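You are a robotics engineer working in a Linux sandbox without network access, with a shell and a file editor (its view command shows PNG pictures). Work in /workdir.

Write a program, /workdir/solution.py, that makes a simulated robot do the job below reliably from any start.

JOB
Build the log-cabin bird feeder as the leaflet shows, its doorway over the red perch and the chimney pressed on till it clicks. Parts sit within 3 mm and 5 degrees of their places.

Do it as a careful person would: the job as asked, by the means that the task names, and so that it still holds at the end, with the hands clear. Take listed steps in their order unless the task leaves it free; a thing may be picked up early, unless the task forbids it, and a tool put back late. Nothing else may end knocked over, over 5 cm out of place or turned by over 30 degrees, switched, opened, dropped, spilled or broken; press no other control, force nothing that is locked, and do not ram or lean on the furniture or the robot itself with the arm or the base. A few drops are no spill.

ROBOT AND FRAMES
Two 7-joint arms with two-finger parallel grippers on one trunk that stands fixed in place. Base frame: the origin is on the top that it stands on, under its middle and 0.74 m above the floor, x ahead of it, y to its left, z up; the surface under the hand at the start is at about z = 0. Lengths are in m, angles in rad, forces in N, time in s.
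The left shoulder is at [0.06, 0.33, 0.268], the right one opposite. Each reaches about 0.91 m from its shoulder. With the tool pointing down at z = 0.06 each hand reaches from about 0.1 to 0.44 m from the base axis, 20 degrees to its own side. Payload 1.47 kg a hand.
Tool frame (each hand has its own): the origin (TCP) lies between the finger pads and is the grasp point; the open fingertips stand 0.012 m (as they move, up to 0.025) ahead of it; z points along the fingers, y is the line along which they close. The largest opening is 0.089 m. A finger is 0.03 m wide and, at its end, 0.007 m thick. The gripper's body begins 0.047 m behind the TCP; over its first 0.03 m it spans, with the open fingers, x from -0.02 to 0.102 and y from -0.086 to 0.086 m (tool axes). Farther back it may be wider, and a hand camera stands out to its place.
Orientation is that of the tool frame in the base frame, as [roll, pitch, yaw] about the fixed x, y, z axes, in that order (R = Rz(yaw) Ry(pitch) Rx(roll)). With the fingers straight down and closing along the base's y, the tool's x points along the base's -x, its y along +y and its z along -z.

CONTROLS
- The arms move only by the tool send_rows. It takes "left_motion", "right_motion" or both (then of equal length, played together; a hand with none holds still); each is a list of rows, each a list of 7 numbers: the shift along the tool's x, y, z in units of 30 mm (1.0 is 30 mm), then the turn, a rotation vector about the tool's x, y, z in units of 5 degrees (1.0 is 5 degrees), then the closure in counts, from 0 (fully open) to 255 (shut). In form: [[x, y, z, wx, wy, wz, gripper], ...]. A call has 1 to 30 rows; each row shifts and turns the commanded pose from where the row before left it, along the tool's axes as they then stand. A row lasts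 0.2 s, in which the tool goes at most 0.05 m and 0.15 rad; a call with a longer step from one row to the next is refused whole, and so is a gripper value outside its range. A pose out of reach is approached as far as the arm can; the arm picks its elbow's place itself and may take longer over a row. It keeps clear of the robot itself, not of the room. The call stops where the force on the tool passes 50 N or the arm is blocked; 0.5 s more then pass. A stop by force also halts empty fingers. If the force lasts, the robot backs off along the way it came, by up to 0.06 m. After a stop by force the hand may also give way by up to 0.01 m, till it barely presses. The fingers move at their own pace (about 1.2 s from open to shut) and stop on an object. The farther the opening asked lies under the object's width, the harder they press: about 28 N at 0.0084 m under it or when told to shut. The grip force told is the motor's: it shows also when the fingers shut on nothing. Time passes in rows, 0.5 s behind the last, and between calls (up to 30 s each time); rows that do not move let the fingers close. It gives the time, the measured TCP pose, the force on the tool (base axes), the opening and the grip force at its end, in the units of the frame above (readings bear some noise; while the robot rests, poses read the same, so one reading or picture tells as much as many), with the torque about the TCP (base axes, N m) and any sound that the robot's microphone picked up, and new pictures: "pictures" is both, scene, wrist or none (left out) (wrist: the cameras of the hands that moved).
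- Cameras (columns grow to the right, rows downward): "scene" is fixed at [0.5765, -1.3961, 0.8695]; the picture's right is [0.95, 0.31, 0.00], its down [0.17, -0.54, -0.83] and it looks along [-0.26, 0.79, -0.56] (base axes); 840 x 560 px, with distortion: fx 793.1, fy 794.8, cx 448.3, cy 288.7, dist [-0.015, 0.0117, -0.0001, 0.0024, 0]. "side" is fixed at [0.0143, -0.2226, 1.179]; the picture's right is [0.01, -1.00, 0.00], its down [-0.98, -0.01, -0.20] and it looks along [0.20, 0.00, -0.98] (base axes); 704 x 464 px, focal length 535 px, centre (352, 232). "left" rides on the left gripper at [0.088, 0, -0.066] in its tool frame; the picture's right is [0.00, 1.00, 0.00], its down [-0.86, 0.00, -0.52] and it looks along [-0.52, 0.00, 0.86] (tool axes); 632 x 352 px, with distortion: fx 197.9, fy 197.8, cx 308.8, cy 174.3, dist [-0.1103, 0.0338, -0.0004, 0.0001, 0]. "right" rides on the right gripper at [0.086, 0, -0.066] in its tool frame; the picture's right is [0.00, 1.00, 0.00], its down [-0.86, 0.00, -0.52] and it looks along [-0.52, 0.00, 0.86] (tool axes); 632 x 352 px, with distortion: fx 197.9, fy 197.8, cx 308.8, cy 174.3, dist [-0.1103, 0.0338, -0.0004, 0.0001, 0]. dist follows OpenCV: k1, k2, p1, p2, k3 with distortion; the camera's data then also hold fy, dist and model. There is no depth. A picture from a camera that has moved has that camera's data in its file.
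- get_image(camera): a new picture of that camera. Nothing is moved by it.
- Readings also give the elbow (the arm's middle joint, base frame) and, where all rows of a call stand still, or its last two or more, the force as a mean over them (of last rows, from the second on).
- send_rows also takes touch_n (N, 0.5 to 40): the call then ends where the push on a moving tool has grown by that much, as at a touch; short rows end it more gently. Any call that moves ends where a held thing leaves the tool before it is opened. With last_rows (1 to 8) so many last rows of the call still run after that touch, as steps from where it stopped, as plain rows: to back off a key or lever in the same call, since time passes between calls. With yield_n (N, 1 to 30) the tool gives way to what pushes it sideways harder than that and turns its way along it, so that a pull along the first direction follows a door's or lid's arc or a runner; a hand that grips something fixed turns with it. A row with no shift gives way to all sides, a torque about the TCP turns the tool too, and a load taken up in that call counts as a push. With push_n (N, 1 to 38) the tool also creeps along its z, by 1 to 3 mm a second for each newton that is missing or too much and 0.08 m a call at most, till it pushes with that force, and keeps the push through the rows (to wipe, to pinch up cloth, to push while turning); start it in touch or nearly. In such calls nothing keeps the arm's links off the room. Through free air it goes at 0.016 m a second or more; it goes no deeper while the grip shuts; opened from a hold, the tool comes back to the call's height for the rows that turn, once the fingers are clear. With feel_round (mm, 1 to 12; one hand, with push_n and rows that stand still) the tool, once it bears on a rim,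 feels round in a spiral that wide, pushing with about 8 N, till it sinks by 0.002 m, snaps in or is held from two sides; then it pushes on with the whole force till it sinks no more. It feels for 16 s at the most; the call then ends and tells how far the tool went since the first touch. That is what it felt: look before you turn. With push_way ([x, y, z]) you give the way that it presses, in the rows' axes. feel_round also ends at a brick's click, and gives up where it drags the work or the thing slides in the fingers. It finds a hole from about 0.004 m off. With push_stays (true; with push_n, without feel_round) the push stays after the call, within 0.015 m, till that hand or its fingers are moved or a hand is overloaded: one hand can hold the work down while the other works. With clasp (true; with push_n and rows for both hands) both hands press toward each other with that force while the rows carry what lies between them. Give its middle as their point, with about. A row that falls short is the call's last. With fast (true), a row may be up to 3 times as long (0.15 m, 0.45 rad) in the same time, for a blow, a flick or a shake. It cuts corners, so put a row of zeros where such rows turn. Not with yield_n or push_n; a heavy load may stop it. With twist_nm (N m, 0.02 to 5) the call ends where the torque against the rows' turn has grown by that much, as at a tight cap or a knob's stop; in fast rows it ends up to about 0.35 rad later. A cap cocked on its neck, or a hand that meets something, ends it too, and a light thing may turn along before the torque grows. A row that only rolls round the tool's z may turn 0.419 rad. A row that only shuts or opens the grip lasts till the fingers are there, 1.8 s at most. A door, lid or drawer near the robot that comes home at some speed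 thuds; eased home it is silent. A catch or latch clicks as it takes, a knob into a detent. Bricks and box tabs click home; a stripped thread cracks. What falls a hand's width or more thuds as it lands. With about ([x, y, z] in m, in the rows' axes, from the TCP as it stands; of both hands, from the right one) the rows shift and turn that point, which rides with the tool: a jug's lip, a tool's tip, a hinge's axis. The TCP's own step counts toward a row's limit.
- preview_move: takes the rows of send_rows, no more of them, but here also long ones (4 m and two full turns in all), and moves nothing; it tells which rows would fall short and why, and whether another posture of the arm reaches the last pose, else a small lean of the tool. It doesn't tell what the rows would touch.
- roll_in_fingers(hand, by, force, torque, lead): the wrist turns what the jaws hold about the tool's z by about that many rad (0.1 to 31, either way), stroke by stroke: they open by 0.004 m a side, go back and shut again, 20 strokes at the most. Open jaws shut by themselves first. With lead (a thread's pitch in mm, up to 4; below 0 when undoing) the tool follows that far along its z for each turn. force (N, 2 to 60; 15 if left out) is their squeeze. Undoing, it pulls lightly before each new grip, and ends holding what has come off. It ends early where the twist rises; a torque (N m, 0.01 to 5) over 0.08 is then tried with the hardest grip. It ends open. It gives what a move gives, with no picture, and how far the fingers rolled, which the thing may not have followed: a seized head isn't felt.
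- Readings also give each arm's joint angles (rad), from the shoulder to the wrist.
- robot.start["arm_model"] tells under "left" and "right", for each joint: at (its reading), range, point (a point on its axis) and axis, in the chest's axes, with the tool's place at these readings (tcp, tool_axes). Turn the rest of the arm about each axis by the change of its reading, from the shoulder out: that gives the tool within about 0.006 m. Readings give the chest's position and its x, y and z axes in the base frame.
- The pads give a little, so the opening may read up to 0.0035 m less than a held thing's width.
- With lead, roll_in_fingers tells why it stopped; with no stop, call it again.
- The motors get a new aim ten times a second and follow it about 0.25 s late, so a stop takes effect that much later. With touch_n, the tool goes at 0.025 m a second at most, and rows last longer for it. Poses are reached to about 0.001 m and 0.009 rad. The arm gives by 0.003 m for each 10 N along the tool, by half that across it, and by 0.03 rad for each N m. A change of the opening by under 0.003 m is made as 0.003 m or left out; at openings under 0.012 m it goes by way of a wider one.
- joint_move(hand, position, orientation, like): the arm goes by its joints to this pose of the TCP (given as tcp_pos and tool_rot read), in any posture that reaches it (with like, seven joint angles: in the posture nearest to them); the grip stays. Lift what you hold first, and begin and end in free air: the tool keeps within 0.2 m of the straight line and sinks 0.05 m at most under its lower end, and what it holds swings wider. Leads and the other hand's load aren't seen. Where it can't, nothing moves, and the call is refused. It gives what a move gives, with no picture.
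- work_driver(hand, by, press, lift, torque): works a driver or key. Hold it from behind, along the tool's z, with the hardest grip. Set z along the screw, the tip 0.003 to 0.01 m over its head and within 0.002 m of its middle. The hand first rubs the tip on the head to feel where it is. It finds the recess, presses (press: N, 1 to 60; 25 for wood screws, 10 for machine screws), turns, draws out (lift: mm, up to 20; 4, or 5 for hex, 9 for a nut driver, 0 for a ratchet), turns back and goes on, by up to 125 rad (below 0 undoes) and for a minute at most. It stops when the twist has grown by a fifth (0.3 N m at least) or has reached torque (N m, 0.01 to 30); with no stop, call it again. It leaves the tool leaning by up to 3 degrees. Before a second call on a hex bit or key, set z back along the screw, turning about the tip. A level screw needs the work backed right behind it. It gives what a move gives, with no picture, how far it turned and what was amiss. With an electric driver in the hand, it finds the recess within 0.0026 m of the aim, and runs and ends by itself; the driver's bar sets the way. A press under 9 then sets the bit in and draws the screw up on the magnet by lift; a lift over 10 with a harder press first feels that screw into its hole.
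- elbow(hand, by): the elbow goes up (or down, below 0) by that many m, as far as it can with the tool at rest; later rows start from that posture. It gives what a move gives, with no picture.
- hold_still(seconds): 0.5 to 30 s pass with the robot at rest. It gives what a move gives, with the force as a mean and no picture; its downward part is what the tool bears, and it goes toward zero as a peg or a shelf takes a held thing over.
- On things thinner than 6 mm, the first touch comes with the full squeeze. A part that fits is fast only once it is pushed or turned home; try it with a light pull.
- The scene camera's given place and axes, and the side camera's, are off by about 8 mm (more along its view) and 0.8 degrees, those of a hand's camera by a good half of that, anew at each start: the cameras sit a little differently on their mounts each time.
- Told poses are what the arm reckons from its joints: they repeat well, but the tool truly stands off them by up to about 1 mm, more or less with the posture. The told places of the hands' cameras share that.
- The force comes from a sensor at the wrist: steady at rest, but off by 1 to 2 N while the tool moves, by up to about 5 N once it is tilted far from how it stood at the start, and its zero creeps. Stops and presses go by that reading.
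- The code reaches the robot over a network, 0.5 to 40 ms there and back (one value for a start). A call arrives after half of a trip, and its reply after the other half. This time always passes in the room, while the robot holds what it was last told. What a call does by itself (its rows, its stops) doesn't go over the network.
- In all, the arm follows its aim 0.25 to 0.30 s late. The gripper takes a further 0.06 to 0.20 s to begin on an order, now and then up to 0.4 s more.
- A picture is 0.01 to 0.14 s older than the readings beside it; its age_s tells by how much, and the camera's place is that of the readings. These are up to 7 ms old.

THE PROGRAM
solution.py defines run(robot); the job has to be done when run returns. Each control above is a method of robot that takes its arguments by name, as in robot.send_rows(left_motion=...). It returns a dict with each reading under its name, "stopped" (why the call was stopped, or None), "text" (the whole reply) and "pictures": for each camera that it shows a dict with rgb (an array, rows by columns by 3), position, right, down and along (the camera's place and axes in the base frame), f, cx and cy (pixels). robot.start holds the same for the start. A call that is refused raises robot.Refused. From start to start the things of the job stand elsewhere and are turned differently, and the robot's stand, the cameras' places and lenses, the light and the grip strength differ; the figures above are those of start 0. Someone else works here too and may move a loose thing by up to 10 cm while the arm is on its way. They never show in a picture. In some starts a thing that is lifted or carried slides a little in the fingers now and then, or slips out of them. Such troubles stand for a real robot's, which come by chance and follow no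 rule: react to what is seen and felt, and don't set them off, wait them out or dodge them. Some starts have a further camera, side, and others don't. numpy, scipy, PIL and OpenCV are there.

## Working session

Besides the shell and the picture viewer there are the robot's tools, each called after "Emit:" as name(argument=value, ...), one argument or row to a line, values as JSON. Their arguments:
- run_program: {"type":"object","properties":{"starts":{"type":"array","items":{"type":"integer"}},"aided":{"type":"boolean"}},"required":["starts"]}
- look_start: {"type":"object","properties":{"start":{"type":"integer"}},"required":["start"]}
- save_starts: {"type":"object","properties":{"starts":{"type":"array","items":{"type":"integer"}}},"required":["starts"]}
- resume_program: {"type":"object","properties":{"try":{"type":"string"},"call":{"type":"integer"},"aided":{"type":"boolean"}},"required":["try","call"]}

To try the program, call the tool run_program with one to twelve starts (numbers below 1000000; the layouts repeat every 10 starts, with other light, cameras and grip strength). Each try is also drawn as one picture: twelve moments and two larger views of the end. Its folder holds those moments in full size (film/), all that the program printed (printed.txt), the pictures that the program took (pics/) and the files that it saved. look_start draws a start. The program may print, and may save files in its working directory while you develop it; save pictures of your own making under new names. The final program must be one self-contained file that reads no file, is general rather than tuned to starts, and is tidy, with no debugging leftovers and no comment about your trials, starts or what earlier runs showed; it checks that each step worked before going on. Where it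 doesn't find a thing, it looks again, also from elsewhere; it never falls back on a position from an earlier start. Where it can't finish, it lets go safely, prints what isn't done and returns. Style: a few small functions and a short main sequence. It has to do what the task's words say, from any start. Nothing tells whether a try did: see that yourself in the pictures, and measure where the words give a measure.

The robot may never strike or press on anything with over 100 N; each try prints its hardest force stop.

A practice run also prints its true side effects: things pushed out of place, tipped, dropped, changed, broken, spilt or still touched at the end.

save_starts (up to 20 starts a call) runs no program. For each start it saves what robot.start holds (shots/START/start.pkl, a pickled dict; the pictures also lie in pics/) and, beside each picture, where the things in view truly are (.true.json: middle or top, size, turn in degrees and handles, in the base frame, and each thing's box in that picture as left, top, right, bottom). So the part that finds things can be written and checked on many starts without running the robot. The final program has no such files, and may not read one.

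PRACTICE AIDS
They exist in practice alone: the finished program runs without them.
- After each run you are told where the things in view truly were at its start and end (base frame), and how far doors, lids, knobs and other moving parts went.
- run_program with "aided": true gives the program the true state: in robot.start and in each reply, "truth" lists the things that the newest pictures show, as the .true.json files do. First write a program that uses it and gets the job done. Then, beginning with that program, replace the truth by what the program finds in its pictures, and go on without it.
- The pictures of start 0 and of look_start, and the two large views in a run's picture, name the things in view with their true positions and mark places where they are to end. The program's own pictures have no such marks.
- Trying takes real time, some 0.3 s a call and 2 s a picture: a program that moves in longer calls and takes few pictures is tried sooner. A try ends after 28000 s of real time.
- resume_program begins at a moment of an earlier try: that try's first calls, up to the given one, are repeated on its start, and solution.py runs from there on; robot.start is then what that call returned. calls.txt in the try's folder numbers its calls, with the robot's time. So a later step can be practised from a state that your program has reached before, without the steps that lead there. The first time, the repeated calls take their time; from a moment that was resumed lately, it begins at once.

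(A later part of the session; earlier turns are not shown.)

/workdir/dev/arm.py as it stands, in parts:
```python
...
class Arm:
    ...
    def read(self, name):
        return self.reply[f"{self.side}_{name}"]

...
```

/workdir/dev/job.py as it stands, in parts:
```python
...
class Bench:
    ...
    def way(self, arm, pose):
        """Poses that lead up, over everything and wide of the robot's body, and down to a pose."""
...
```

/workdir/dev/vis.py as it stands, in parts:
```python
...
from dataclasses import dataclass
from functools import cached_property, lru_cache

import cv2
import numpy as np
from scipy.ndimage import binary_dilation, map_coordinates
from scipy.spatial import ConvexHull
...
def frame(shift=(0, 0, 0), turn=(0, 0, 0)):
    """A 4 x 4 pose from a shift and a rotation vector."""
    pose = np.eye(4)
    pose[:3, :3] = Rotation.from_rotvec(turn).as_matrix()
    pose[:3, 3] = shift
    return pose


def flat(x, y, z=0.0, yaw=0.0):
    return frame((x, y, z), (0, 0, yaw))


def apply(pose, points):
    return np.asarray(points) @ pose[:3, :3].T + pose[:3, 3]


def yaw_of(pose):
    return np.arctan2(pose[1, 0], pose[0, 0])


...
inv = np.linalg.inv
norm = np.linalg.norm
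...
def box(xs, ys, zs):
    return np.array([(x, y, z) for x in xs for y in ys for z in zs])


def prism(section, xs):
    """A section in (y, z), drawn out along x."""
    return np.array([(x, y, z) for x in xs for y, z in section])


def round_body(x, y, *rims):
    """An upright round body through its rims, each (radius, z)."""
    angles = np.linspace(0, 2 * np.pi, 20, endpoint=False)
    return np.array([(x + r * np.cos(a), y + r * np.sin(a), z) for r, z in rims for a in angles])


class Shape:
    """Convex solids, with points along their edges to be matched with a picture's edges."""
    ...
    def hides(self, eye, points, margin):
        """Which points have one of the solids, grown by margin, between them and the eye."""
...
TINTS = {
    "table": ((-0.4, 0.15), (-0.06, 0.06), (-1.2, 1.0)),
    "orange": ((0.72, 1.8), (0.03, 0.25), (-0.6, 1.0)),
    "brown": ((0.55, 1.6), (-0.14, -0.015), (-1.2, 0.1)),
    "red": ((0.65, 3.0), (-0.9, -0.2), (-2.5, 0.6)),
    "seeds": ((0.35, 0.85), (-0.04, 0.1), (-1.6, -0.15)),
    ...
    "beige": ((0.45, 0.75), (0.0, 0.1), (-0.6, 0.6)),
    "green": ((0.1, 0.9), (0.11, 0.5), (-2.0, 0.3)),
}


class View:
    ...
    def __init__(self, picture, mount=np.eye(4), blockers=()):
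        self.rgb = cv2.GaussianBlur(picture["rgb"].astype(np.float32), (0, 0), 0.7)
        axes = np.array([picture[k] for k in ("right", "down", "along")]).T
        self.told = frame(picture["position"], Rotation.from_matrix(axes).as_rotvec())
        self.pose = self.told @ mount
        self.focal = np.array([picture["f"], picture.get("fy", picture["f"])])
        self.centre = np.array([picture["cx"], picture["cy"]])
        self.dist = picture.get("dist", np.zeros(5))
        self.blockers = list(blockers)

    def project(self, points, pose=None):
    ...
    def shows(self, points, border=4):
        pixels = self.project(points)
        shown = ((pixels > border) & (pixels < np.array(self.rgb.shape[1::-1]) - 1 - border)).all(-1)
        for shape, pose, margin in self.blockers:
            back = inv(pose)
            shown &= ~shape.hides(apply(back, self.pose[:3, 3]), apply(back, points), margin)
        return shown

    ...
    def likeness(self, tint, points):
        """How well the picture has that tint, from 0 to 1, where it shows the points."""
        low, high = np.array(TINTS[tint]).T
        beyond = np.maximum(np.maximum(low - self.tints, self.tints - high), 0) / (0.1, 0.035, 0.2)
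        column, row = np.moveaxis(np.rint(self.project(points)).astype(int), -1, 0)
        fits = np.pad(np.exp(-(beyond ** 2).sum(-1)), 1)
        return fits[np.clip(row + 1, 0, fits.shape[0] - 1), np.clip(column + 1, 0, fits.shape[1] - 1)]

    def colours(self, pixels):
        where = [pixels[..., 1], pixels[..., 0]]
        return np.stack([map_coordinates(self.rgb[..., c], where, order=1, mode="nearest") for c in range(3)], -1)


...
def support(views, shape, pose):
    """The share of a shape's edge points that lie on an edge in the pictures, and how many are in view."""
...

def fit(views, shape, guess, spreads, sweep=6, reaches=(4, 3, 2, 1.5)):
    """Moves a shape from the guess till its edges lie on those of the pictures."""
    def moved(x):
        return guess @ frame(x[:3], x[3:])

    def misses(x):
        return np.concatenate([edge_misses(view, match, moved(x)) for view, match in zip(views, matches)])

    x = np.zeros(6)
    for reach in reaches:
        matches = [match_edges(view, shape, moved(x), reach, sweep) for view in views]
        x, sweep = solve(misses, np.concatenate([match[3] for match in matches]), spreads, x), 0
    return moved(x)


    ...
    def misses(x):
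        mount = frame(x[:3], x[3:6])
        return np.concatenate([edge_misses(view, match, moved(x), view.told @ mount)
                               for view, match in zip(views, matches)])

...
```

```bash
cd /workdir/dev; cp -r /workdir/dev /tmp/dev_v15; cat build.py; python3 - <<'EOF'
p='/workdir/dev/vis.py'; s=open(p).read()
s=s.replace("from scipy.ndimage import binary_dilation, map_coordinates","from scipy.ndimage import binary_dilation, gaussian_filter, map_coordinates")
s=s.replace("from functools import cached_property, lru_cache\n","from functools import cached_property, lru_cache\nfrom itertools import islice, product\n")
s=s.replace('''    "green": ((0.1, 0.9), (0.11, 0.5), (-2.0, 0.3)),
''','''    "green": ((0.1, 0.9), (0.11, 0.5), (-2.0, 0.3)),
    "grey": ((0.2, 0.85), (-0.05, 0.1), (-1.6, 1.5)),
''')
s=s.replace("        self.blockers = list(blockers)\n","        self.blockers, self.tint_maps = list(blockers), {}\n")
a=s.index("        low, high = np.array(TINTS[tint]).T"); b=s.index("    def colours(self, pixels):")
s=s[:a]+'''        if tint not in self.tint_maps:
            low, high = np.array(TINTS[tint]).T
            beyond = np.maximum(np.maximum(low - self.tints, self.tints - high), 0) / (0.1, 0.035, 0.2)
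            self.tint_maps[tint] = np.pad(np.exp(-(beyond ** 2).sum(-1)), 1)
        fits = self.tint_maps[tint]
        column, row = np.moveaxis(np.rint(self.project(points)).astype(int), -1, 0)
        return fits[np.clip(row + 1, 0, fits.shape[0] - 1), np.clip(column + 1, 0, fits.shape[1] - 1)]

'''+s[b:]
a=s.index("def fit(views"); b=s.index("    def misses(x):",a)
s=s[:a]+'''def fit(views, shape, guess, spreads, sweep=3, axes=None):
    """Moves a shape from the guess till its edges lie on those of the pictures.

    The spreads tell how far it may shift and turn in the given axes, else in its own."""
    axes = guess if axes is None else axes
    within = inv(axes) @ guess

    def moved(x):
        return axes @ frame(x[:3], x[3:]) @ within

'''+s[b:]
s=s.replace("    for reach in reaches:\n","    for reach in (4, 3, 2, 1.5):\n")
open(p,'w').write(s)
EOF
cat > parts.py <<'EOF'
from vis import *  # DEV


# ---------------------------------------------------------------- the kit
# A part's frame lies under its middle, with x along its length.
# The floor's frame lies on the table between the pegs, with x away from the perch.

PLATE_TOP, COURSE, PEG_TOP = 0.016, 0.02, 0.135
PEG_X, PEG_Y = 0.05, 0.07
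GABLE_APEX, RIDGE_TOP, STUD_TOP, CHIMNEY_TOP = 0.0698, 0.0796, 0.0943, 0.04


@dataclass(eq=False)
class Kind:
    name: str
    shape: Shape
    patches: list            # (points, tint, weight): where it shows which colours from above, and where it must not
    period: float            # the turn about the upright after which it looks the same; 0 if round
    tints: tuple = ()        # all its colours
    width: float = 0.0       # between the fingers
    grasps: tuple = ()       # of the standing part: (shift along it, height of the TCP, tilt), the best first
    core: float = 0.0        # the height in it at which it is pinched when it doesn't stand
    flips: bool = False      # whether it is the same upside down

    def tipped(self, pose):
        """The angle by which it is off upright in a pose."""
        return np.arccos(np.clip(abs(pose[2, 2]) if self.flips else pose[2, 2], -1, 1))


@dataclass(eq=False)
class Part:
    kind: Kind
    pose: np.ndarray

    @property
    def points(self):
        return apply(self.pose, self.kind.shape.points)

    @property
    def place(self):
        return self.pose[:2, 3]

    @property
    def stands(self):
        """Whether it stands upright on the table."""
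        return self.kind.tipped(self.pose) < 0.15 and abs(self.pose[2, 3]) < 0.003

    def distance(self, points):
        return self.kind.shape.distance(apply(inv(self.pose), points))

    def overlaps(self, other):
        return other.distance(np.vstack([self.points, apply(self.pose, (0, 0, self.kind.core))])).min() < -0.003


def spread(limit, count):
    return np.linspace(-limit, limit, count)


def disc(x, radius, z):
    return round_body(x, 0, (radius, z - 0.0002), (radius, z + 0.0002))


def rim(radius, z):
    return round_body(0, 0, (radius, z))


def any_tilt(height):
    return tuple((0, height, tilt) for tilt in (0, -0.25, 0.25, -0.5, 0.5))


def log_kind(name, half, hole, tint, grasps):
    section = [(side * y, z) for side in (-1, 1) for y, z in ((0.0072, 0), (0.012, 0.005), (0.012, 0.015), (0.0072, COURSE))]
    shape = Shape(prism(section, (-half, half)), *(disc(x, 0.0045, z) for x in (-hole, hole) for z in (0, COURSE)))
    top = box([*spread(hole - 0.012, 8), -half + 0.005, half - 0.005], (-0.005, 0.005), [COURSE])
    sides = box(spread(half, 6), (-0.02, 0.02), [0.01])
    ends = box((-half - 0.01, half + 0.01), spread(0.005, 3), [0.01])
    patches = [(top, tint, 1), (np.vstack([sides, ends]), tint, -1)]
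    return Kind(name, shape, patches, np.pi, (tint,), 0.024, grasps, core=0.01, flips=True)


def block_kind():
    shape = Shape(round_body(0, 0, (0.0134, 0), (0.0134, COURSE)), disc(0, 0.0049, 0), disc(0, 0.0049, COURSE))
    patches = [(rim(0.01, COURSE), "red", 1), (rim(0.027, 0.01), "red", -1)]
    return Kind("door block", shape, patches, 0, ("red",), 0.027, any_tilt(0.034), core=0.01, flips=True)


def cup_kind():
    shape = Shape(round_body(0, 0, (0.0245, 0), (0.0238, 0.04)))
    patches = [(np.vstack([rim(0.008, 0.04), rim(0.019, 0.04)]), "seeds", 1), (rim(0.034, 0.04), "seeds", -0.7)]
    return Kind("seed cup", shape, patches, 0, ("grey",), 0.05, any_tilt(0.034), core=0.02)


def chimney_kind():
    top = CHIMNEY_TOP
    shape = Shape(round_body(0, 0, (0.0138, 0), (0.0138, 0.0343)), round_body(0, 0, (0.0171, 0.0343), (0.0171, top)),
                  disc(0, 0.0098, top))
    patches = [(rim(0.0135, top), "white", 1), (rim(0.003, top), "white", -0.7), (rim(0.03, 0.03), "white", -0.7)]
    return Kind("chimney", shape, patches, 0, ("red", "brown", "white"), 0.033, any_tilt(0.038), core=0.02)


def gable_kind():
    outline = ((-0.0744, 0), (0.0744, 0), (-0.0744, 0.0206), (0.0744, 0.0206), (0, GABLE_APEX))
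    shape = Shape(np.array([(x, y, z) for x, z in outline for y in (-0.0098, 0.0098)]))
    top = np.array([(x, y, GABLE_APEX - 0.003 - 0.65 * abs(x)) for x in spread(0.069, 9) for y in (-0.006, 0.006)])
    foot = box(spread(0.069, 5), (-0.006, 0.006), [0.003])
    ends = box((-0.088, 0.088), spread(0.006, 3), [0.015])
    patches = [(np.vstack([top, foot]), "red", 1), (ends, "red", -0.5)]
    return Kind("gable", shape, patches, np.pi, ("red",), 0.02, ((0, 0.066, 0),), core=0.045)


def roof_kind():
    length = (-0.1045, 0.1045)
    panels = [prism([(side * 0.0918, 0.0075), (side * 0.0875, 0), (0, 0.068), (0, 0.06)], length) for side in (-1, 1)]
    shape = Shape(*panels, box(length, (-0.0154, 0.0154), (0.055, RIDGE_TOP)), round_body(0, 0, (0.004, RIDGE_TOP), (0.004, STUD_TOP)))
    tiles = np.array([(x, y, 0.068 - 0.66 * abs(y)) for x in spread(0.095, 5) for y in (-0.08, -0.045, 0.045, 0.08)])
    ridge = box(spread(0.098, 8), (-0.008, 0.008), [RIDGE_TOP])
    patches = [(tiles, "green", 0.6), (ridge, "brown", 0.4), (ridge, "green", -0.5)]
    return Kind("roof", shape, patches, np.pi, ("green", "brown"), 0.032, ((0, 0.089, 0),), core=0.071)


def floor_kind():
    pegs = [round_body(x, y, (0.0041, 0.0145), (0.0041, 0.1255), (0.0024, 0.1344))
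            for x in (-PEG_X, PEG_X) for y in (-PEG_Y, PEG_Y)]
    shape = Shape(box((-0.1, 0.074), (-0.1092, 0.1092), (0, 0.0143)), box((-0.0992, -0.0896), (-0.1097, 0.1097), (0.0143, 0.0251)),
                  *pegs, round_body(0, 0, (0.0314, 0.0143), (0.0314, 0.0207)), disc(0, 0.027, 0.0207), spacing=0.006)
    plate = box((-0.075, -0.04, 0.04, 0.068), spread(0.103, 5), [PLATE_TOP])
    perch = box([-0.095], spread(0.103, 9), [0.025])
    return Kind("floor", shape, [(plate, "beige", 0.5), (perch, "red", 0.5)], 2 * np.pi)


FLOOR, BLOCK, CUP, CHIMNEY, GABLE, ROOF = floor_kind(), block_kind(), cup_kind(), chimney_kind(), gable_kind(), roof_kind()
LONG_LOG = log_kind("long log", 0.095, PEG_Y, "orange", ((0.038, 0.03, 0.2), (0, 0.028, 0), (0.03, 0.033, -0.4)))
SHORT_LOG = log_kind("short log", 0.075, PEG_X, "brown",
                     ((0, 0.028, 0), (0.005, 0.031, -0.2), (0.01, 0.033, -0.4), (0.04, 0.033, -0.4)))
LOOSE_KINDS = (CUP, LONG_LOG, SHORT_LOG, BLOCK, GABLE, ROOF, CHIMNEY)


def turned_alike(kind, pose):
    """The poses in which a part stands just the same."""
    return [pose @ flat(0, 0, 0, yaw) for yaw in np.arange(0, 2 * np.pi - 0.01, kind.period or np.pi / 8)]


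# ---------------------------------------------------------------- finding parts that stand on the table

def sliding(shift, turn):
    """Spreads for a fit that keeps a thing level."""
    return shift, shift, 0, 0, 0, turn


def colour_scores(view, kind, places):
    """How well the picture's colours suit the part standing at each place (x, y, yaw)."""
    x, y, yaw = np.asarray(places).T[..., None]
    total = 0
    for points, tint, weight in kind.patches:
        u, v, z = points.T
        world = np.stack([x + u * np.cos(yaw) - v * np.sin(yaw), y + u * np.sin(yaw) + v * np.cos(yaw), z + 0 * x], -1)
        total = total + weight * view.likeness(tint, world).mean(1)
    return total


def colour_score(view, part):
    return colour_scores(view, part.kind, [(*part.place, yaw_of(part.pose))])[0]


def candidates(view, kind, middle, radius):
    """The places within a radius where the colours suit the part, the best first."""
    points, tint, _ = kind.patches[0]
    large = kind in (FLOOR, ROOF)
    steps = np.arange(-radius, radius, 0.008 if large else 0.004)
    spots = box(middle[0] + steps, middle[1] + steps, [0])
    spots = spots[(spots[:, 0] > -0.03) & (spots[:, 0] < 0.7) & (spots[:, 1] > -0.9) & (spots[:, 1] < 0.42)]
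    probe = rim(0.045, 0.008 if kind is FLOOR else 0.008 + 0.03) if large else rim(norm(points[:, :2], axis=1).min(), points[:, 2].max())
    spots = spots[view.likeness(tint, spots[:, None] + probe[::2]).mean(1) > 0.25]
    places = box(np.arange(len(spots)), [0], np.arange(0, kind.period + 1e-3, 0.07)).reshape(-1, 3)
    places[:, :2] = spots[places[:, 0].astype(int), :2]
    scores = np.concatenate([colour_scores(view, kind, chunk) for chunk in np.array_split(places, len(places) // 20000 + 1)])
    while len(scores) and scores.max() > 0.5:
        best = places[scores.argmax()]
        yield flat(best[0], best[1], 0, best[2])
        scores[norm(places[:, :2] - best[:2], axis=1) < (0.1 if large else 0.018)] = 0


def best_apart(rated):
    """Of (rating, part) pairs, the parts that overlap no better one, the best first."""
    kept = []
    for _, part in sorted(rated, key=lambda entry: -entry[0]):
        if not any(part.overlaps(other) for other in kept):
            kept.append(part)
    return kept


def find(view, kinds, middle=None, radius=0.36):
    """The parts of those kinds that stand on the table and are in full view."""
    rated = []
    for kind in kinds:
        for guess in islice(candidates(view, kind, view.pose[:2, 3] if middle is None else middle, radius), 12):
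            part = Part(kind, fit([view], kind.shape, guess, sliding(0.01, 0.1 * bool(kind.period))))
            share, colour = support([view], kind.shape, part.pose)[0], colour_score(view, part)
            LOGS.append((kind.name, part.pose, share, colour))  # DEV
            if share > (0.35 if kind is CUP else 0.5) and colour > 0.5 and view.shows(part.points).mean() > 0.75:
                rated.append((share + colour, part))
    return best_apart(rated)


def is_gone(view, part):
    near = norm(part.place - view.pose[:2, 3]) < 0.2
    return near and part.stands and view.shows(part.points).mean() > 0.75 and colour_score(view, part) < 0.35


# ---------------------------------------------------------------- finding parts that have fallen

VOXEL, VOXELS = 0.005, (80, 80, 50)


def colour_volume(views, kind, known, corner):
    """How well each voxel suits the part's colours, in the views that show it; known parts count against."""
    spots = corner + VOXEL * np.indices(VOXELS).reshape(3, -1).T
    likes = np.array([np.max([view.likeness(tint, spots) for tint in kind.tints], axis=0) for view in views])
    hopeful = np.flatnonzero(likes.sum(0) > 1.2)
    shown = np.array([view.shows(spots[hopeful]) for view in views])
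    volume = np.zeros(len(spots))
    volume[hopeful] = ((likes[:, hopeful] * shown).sum(0) / (shown.sum(0) + 0.3)) ** 2
    for part in known:
        volume[hopeful[part.distance(spots[hopeful]) < 0.002]] = -0.5
    return gaussian_filter(volume.reshape(VOXELS), 0.5)


def fallen_guesses(views, kind, known, middle, count=3000):
    """Poses, turned any way, in which the part best fills the voxels of its colour; the best first."""
    def filled(places, turns):
        points = places[:, None] + body @ turns.inv().as_matrix()
        return map_coordinates(volume, np.moveaxis(points - corner, -1, 0) / VOXEL, order=1, cval=-0.5).mean(1), points

    corner, centre = np.append(middle - VOXEL * VOXELS[0] / 2, 0), kind.shape.points.mean(0)
    volume, random = colour_volume(views, kind, known, corner), np.random.default_rng(0)
    body = random.permutation(kind.shape.points - 0.002 * (kind.shape.face_a + kind.shape.face_b) - centre)[:60]
    odds = volume.ravel().clip(0.001) ** 3
    places = corner + VOXEL * np.transpose(np.unravel_index(random.choice(odds.size, count, p=odds / odds.sum()), VOXELS))
    turns = random.normal(size=(count, 4))
    scores = np.full(count, -1.0)
    for size in np.geomspace(1, 0.05, 70):
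        new_places = places + size * random.normal(0, 0.015, (count, 3))
        new_turns = Rotation.from_rotvec(size * random.normal(0, 0.4, (count, 3))) * Rotation.from_quat(turns)
        new_scores, _ = filled(new_places, new_turns)
        better = new_scores > scores
        places[better], turns[better], scores[better] = new_places[better], new_turns.as_quat()[better], new_scores[better]
    _, points = filled(places, Rotation.from_quat(turns))
    while scores.max() > 0.25:
        best = scores.argmax()
        LOGS.append(scores[best])  # DEV
        yield frame(places[best], Rotation.from_quat(turns[best]).as_rotvec()) @ frame(-centre)
        scores[norm(points - points[best], axis=2).max(1) < 0.012] = 0


def top_score(views, part):
    """How well the part's top has its colour, in the views that show it."""
    points, tint, _ = part.kind.patches[0]
    likes = [0.5]
    for view in views:
        hidden = part.kind.shape.hides(apply(inv(part.pose), view.pose[:3, 3]), points + (0, 0, 0.004), 0)
        world = apply(part.pose, points)
        likes.extend(view.likeness(tint, world)[view.shows(world) & ~hidden])
    return np.mean(likes)


def find_fallen(views, kind, known, middle):
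    """The parts of a kind, other than known ones, that lie around a place in any way."""
    rated = []
    for guess in islice(fallen_guesses(views, kind, known, middle), 40):
        pose = fit(views, kind.shape, guess, (0.005,) * 3 + (0.3,) * 3, axes=guess @ flat(0, 0, kind.core))
        part = Part(kind, pose @ frame((0, 0, COURSE), (np.pi, 0, 0)) if kind.flips and pose[2, 2] < 0 else pose)
        share, count = support(views, kind.shape, pose)
        LOGS.append((part, share, count, top_score(views, part)))  # DEV
        if share > 0.5 and count > 40 and part.points[:, 2].min() > -0.004 and not any(part.overlaps(other) for other in known):
            rated.append((share + 0.2 * top_score(views, part), part))
    return best_apart(rated)
LOGS = []  # DEV
def TRACE(*a): pass  # DEV LOGS
def SABOTAGE(*a): pass  # DEV LOGS
EOF
```

```text
import sys,re
dev='final' not in sys.argv
out=[]
for f in ('vis','parts','arm','job'):
    for line in open(f'/workdir/dev/{f}.py'):
        if '# DEV' in line and (not dev or ' import *' in line or 'LOGS' in line): continue
        out.append(line)
s=''.join(out)
if dev: s+=open('/workdir/dev/trace.py').read()
open('/workdir/solution.py','w').write(s)
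compile(s,'solution.py','exec'); print(len(s.splitlines()),'lines', 'dev' if dev else 'final')
```

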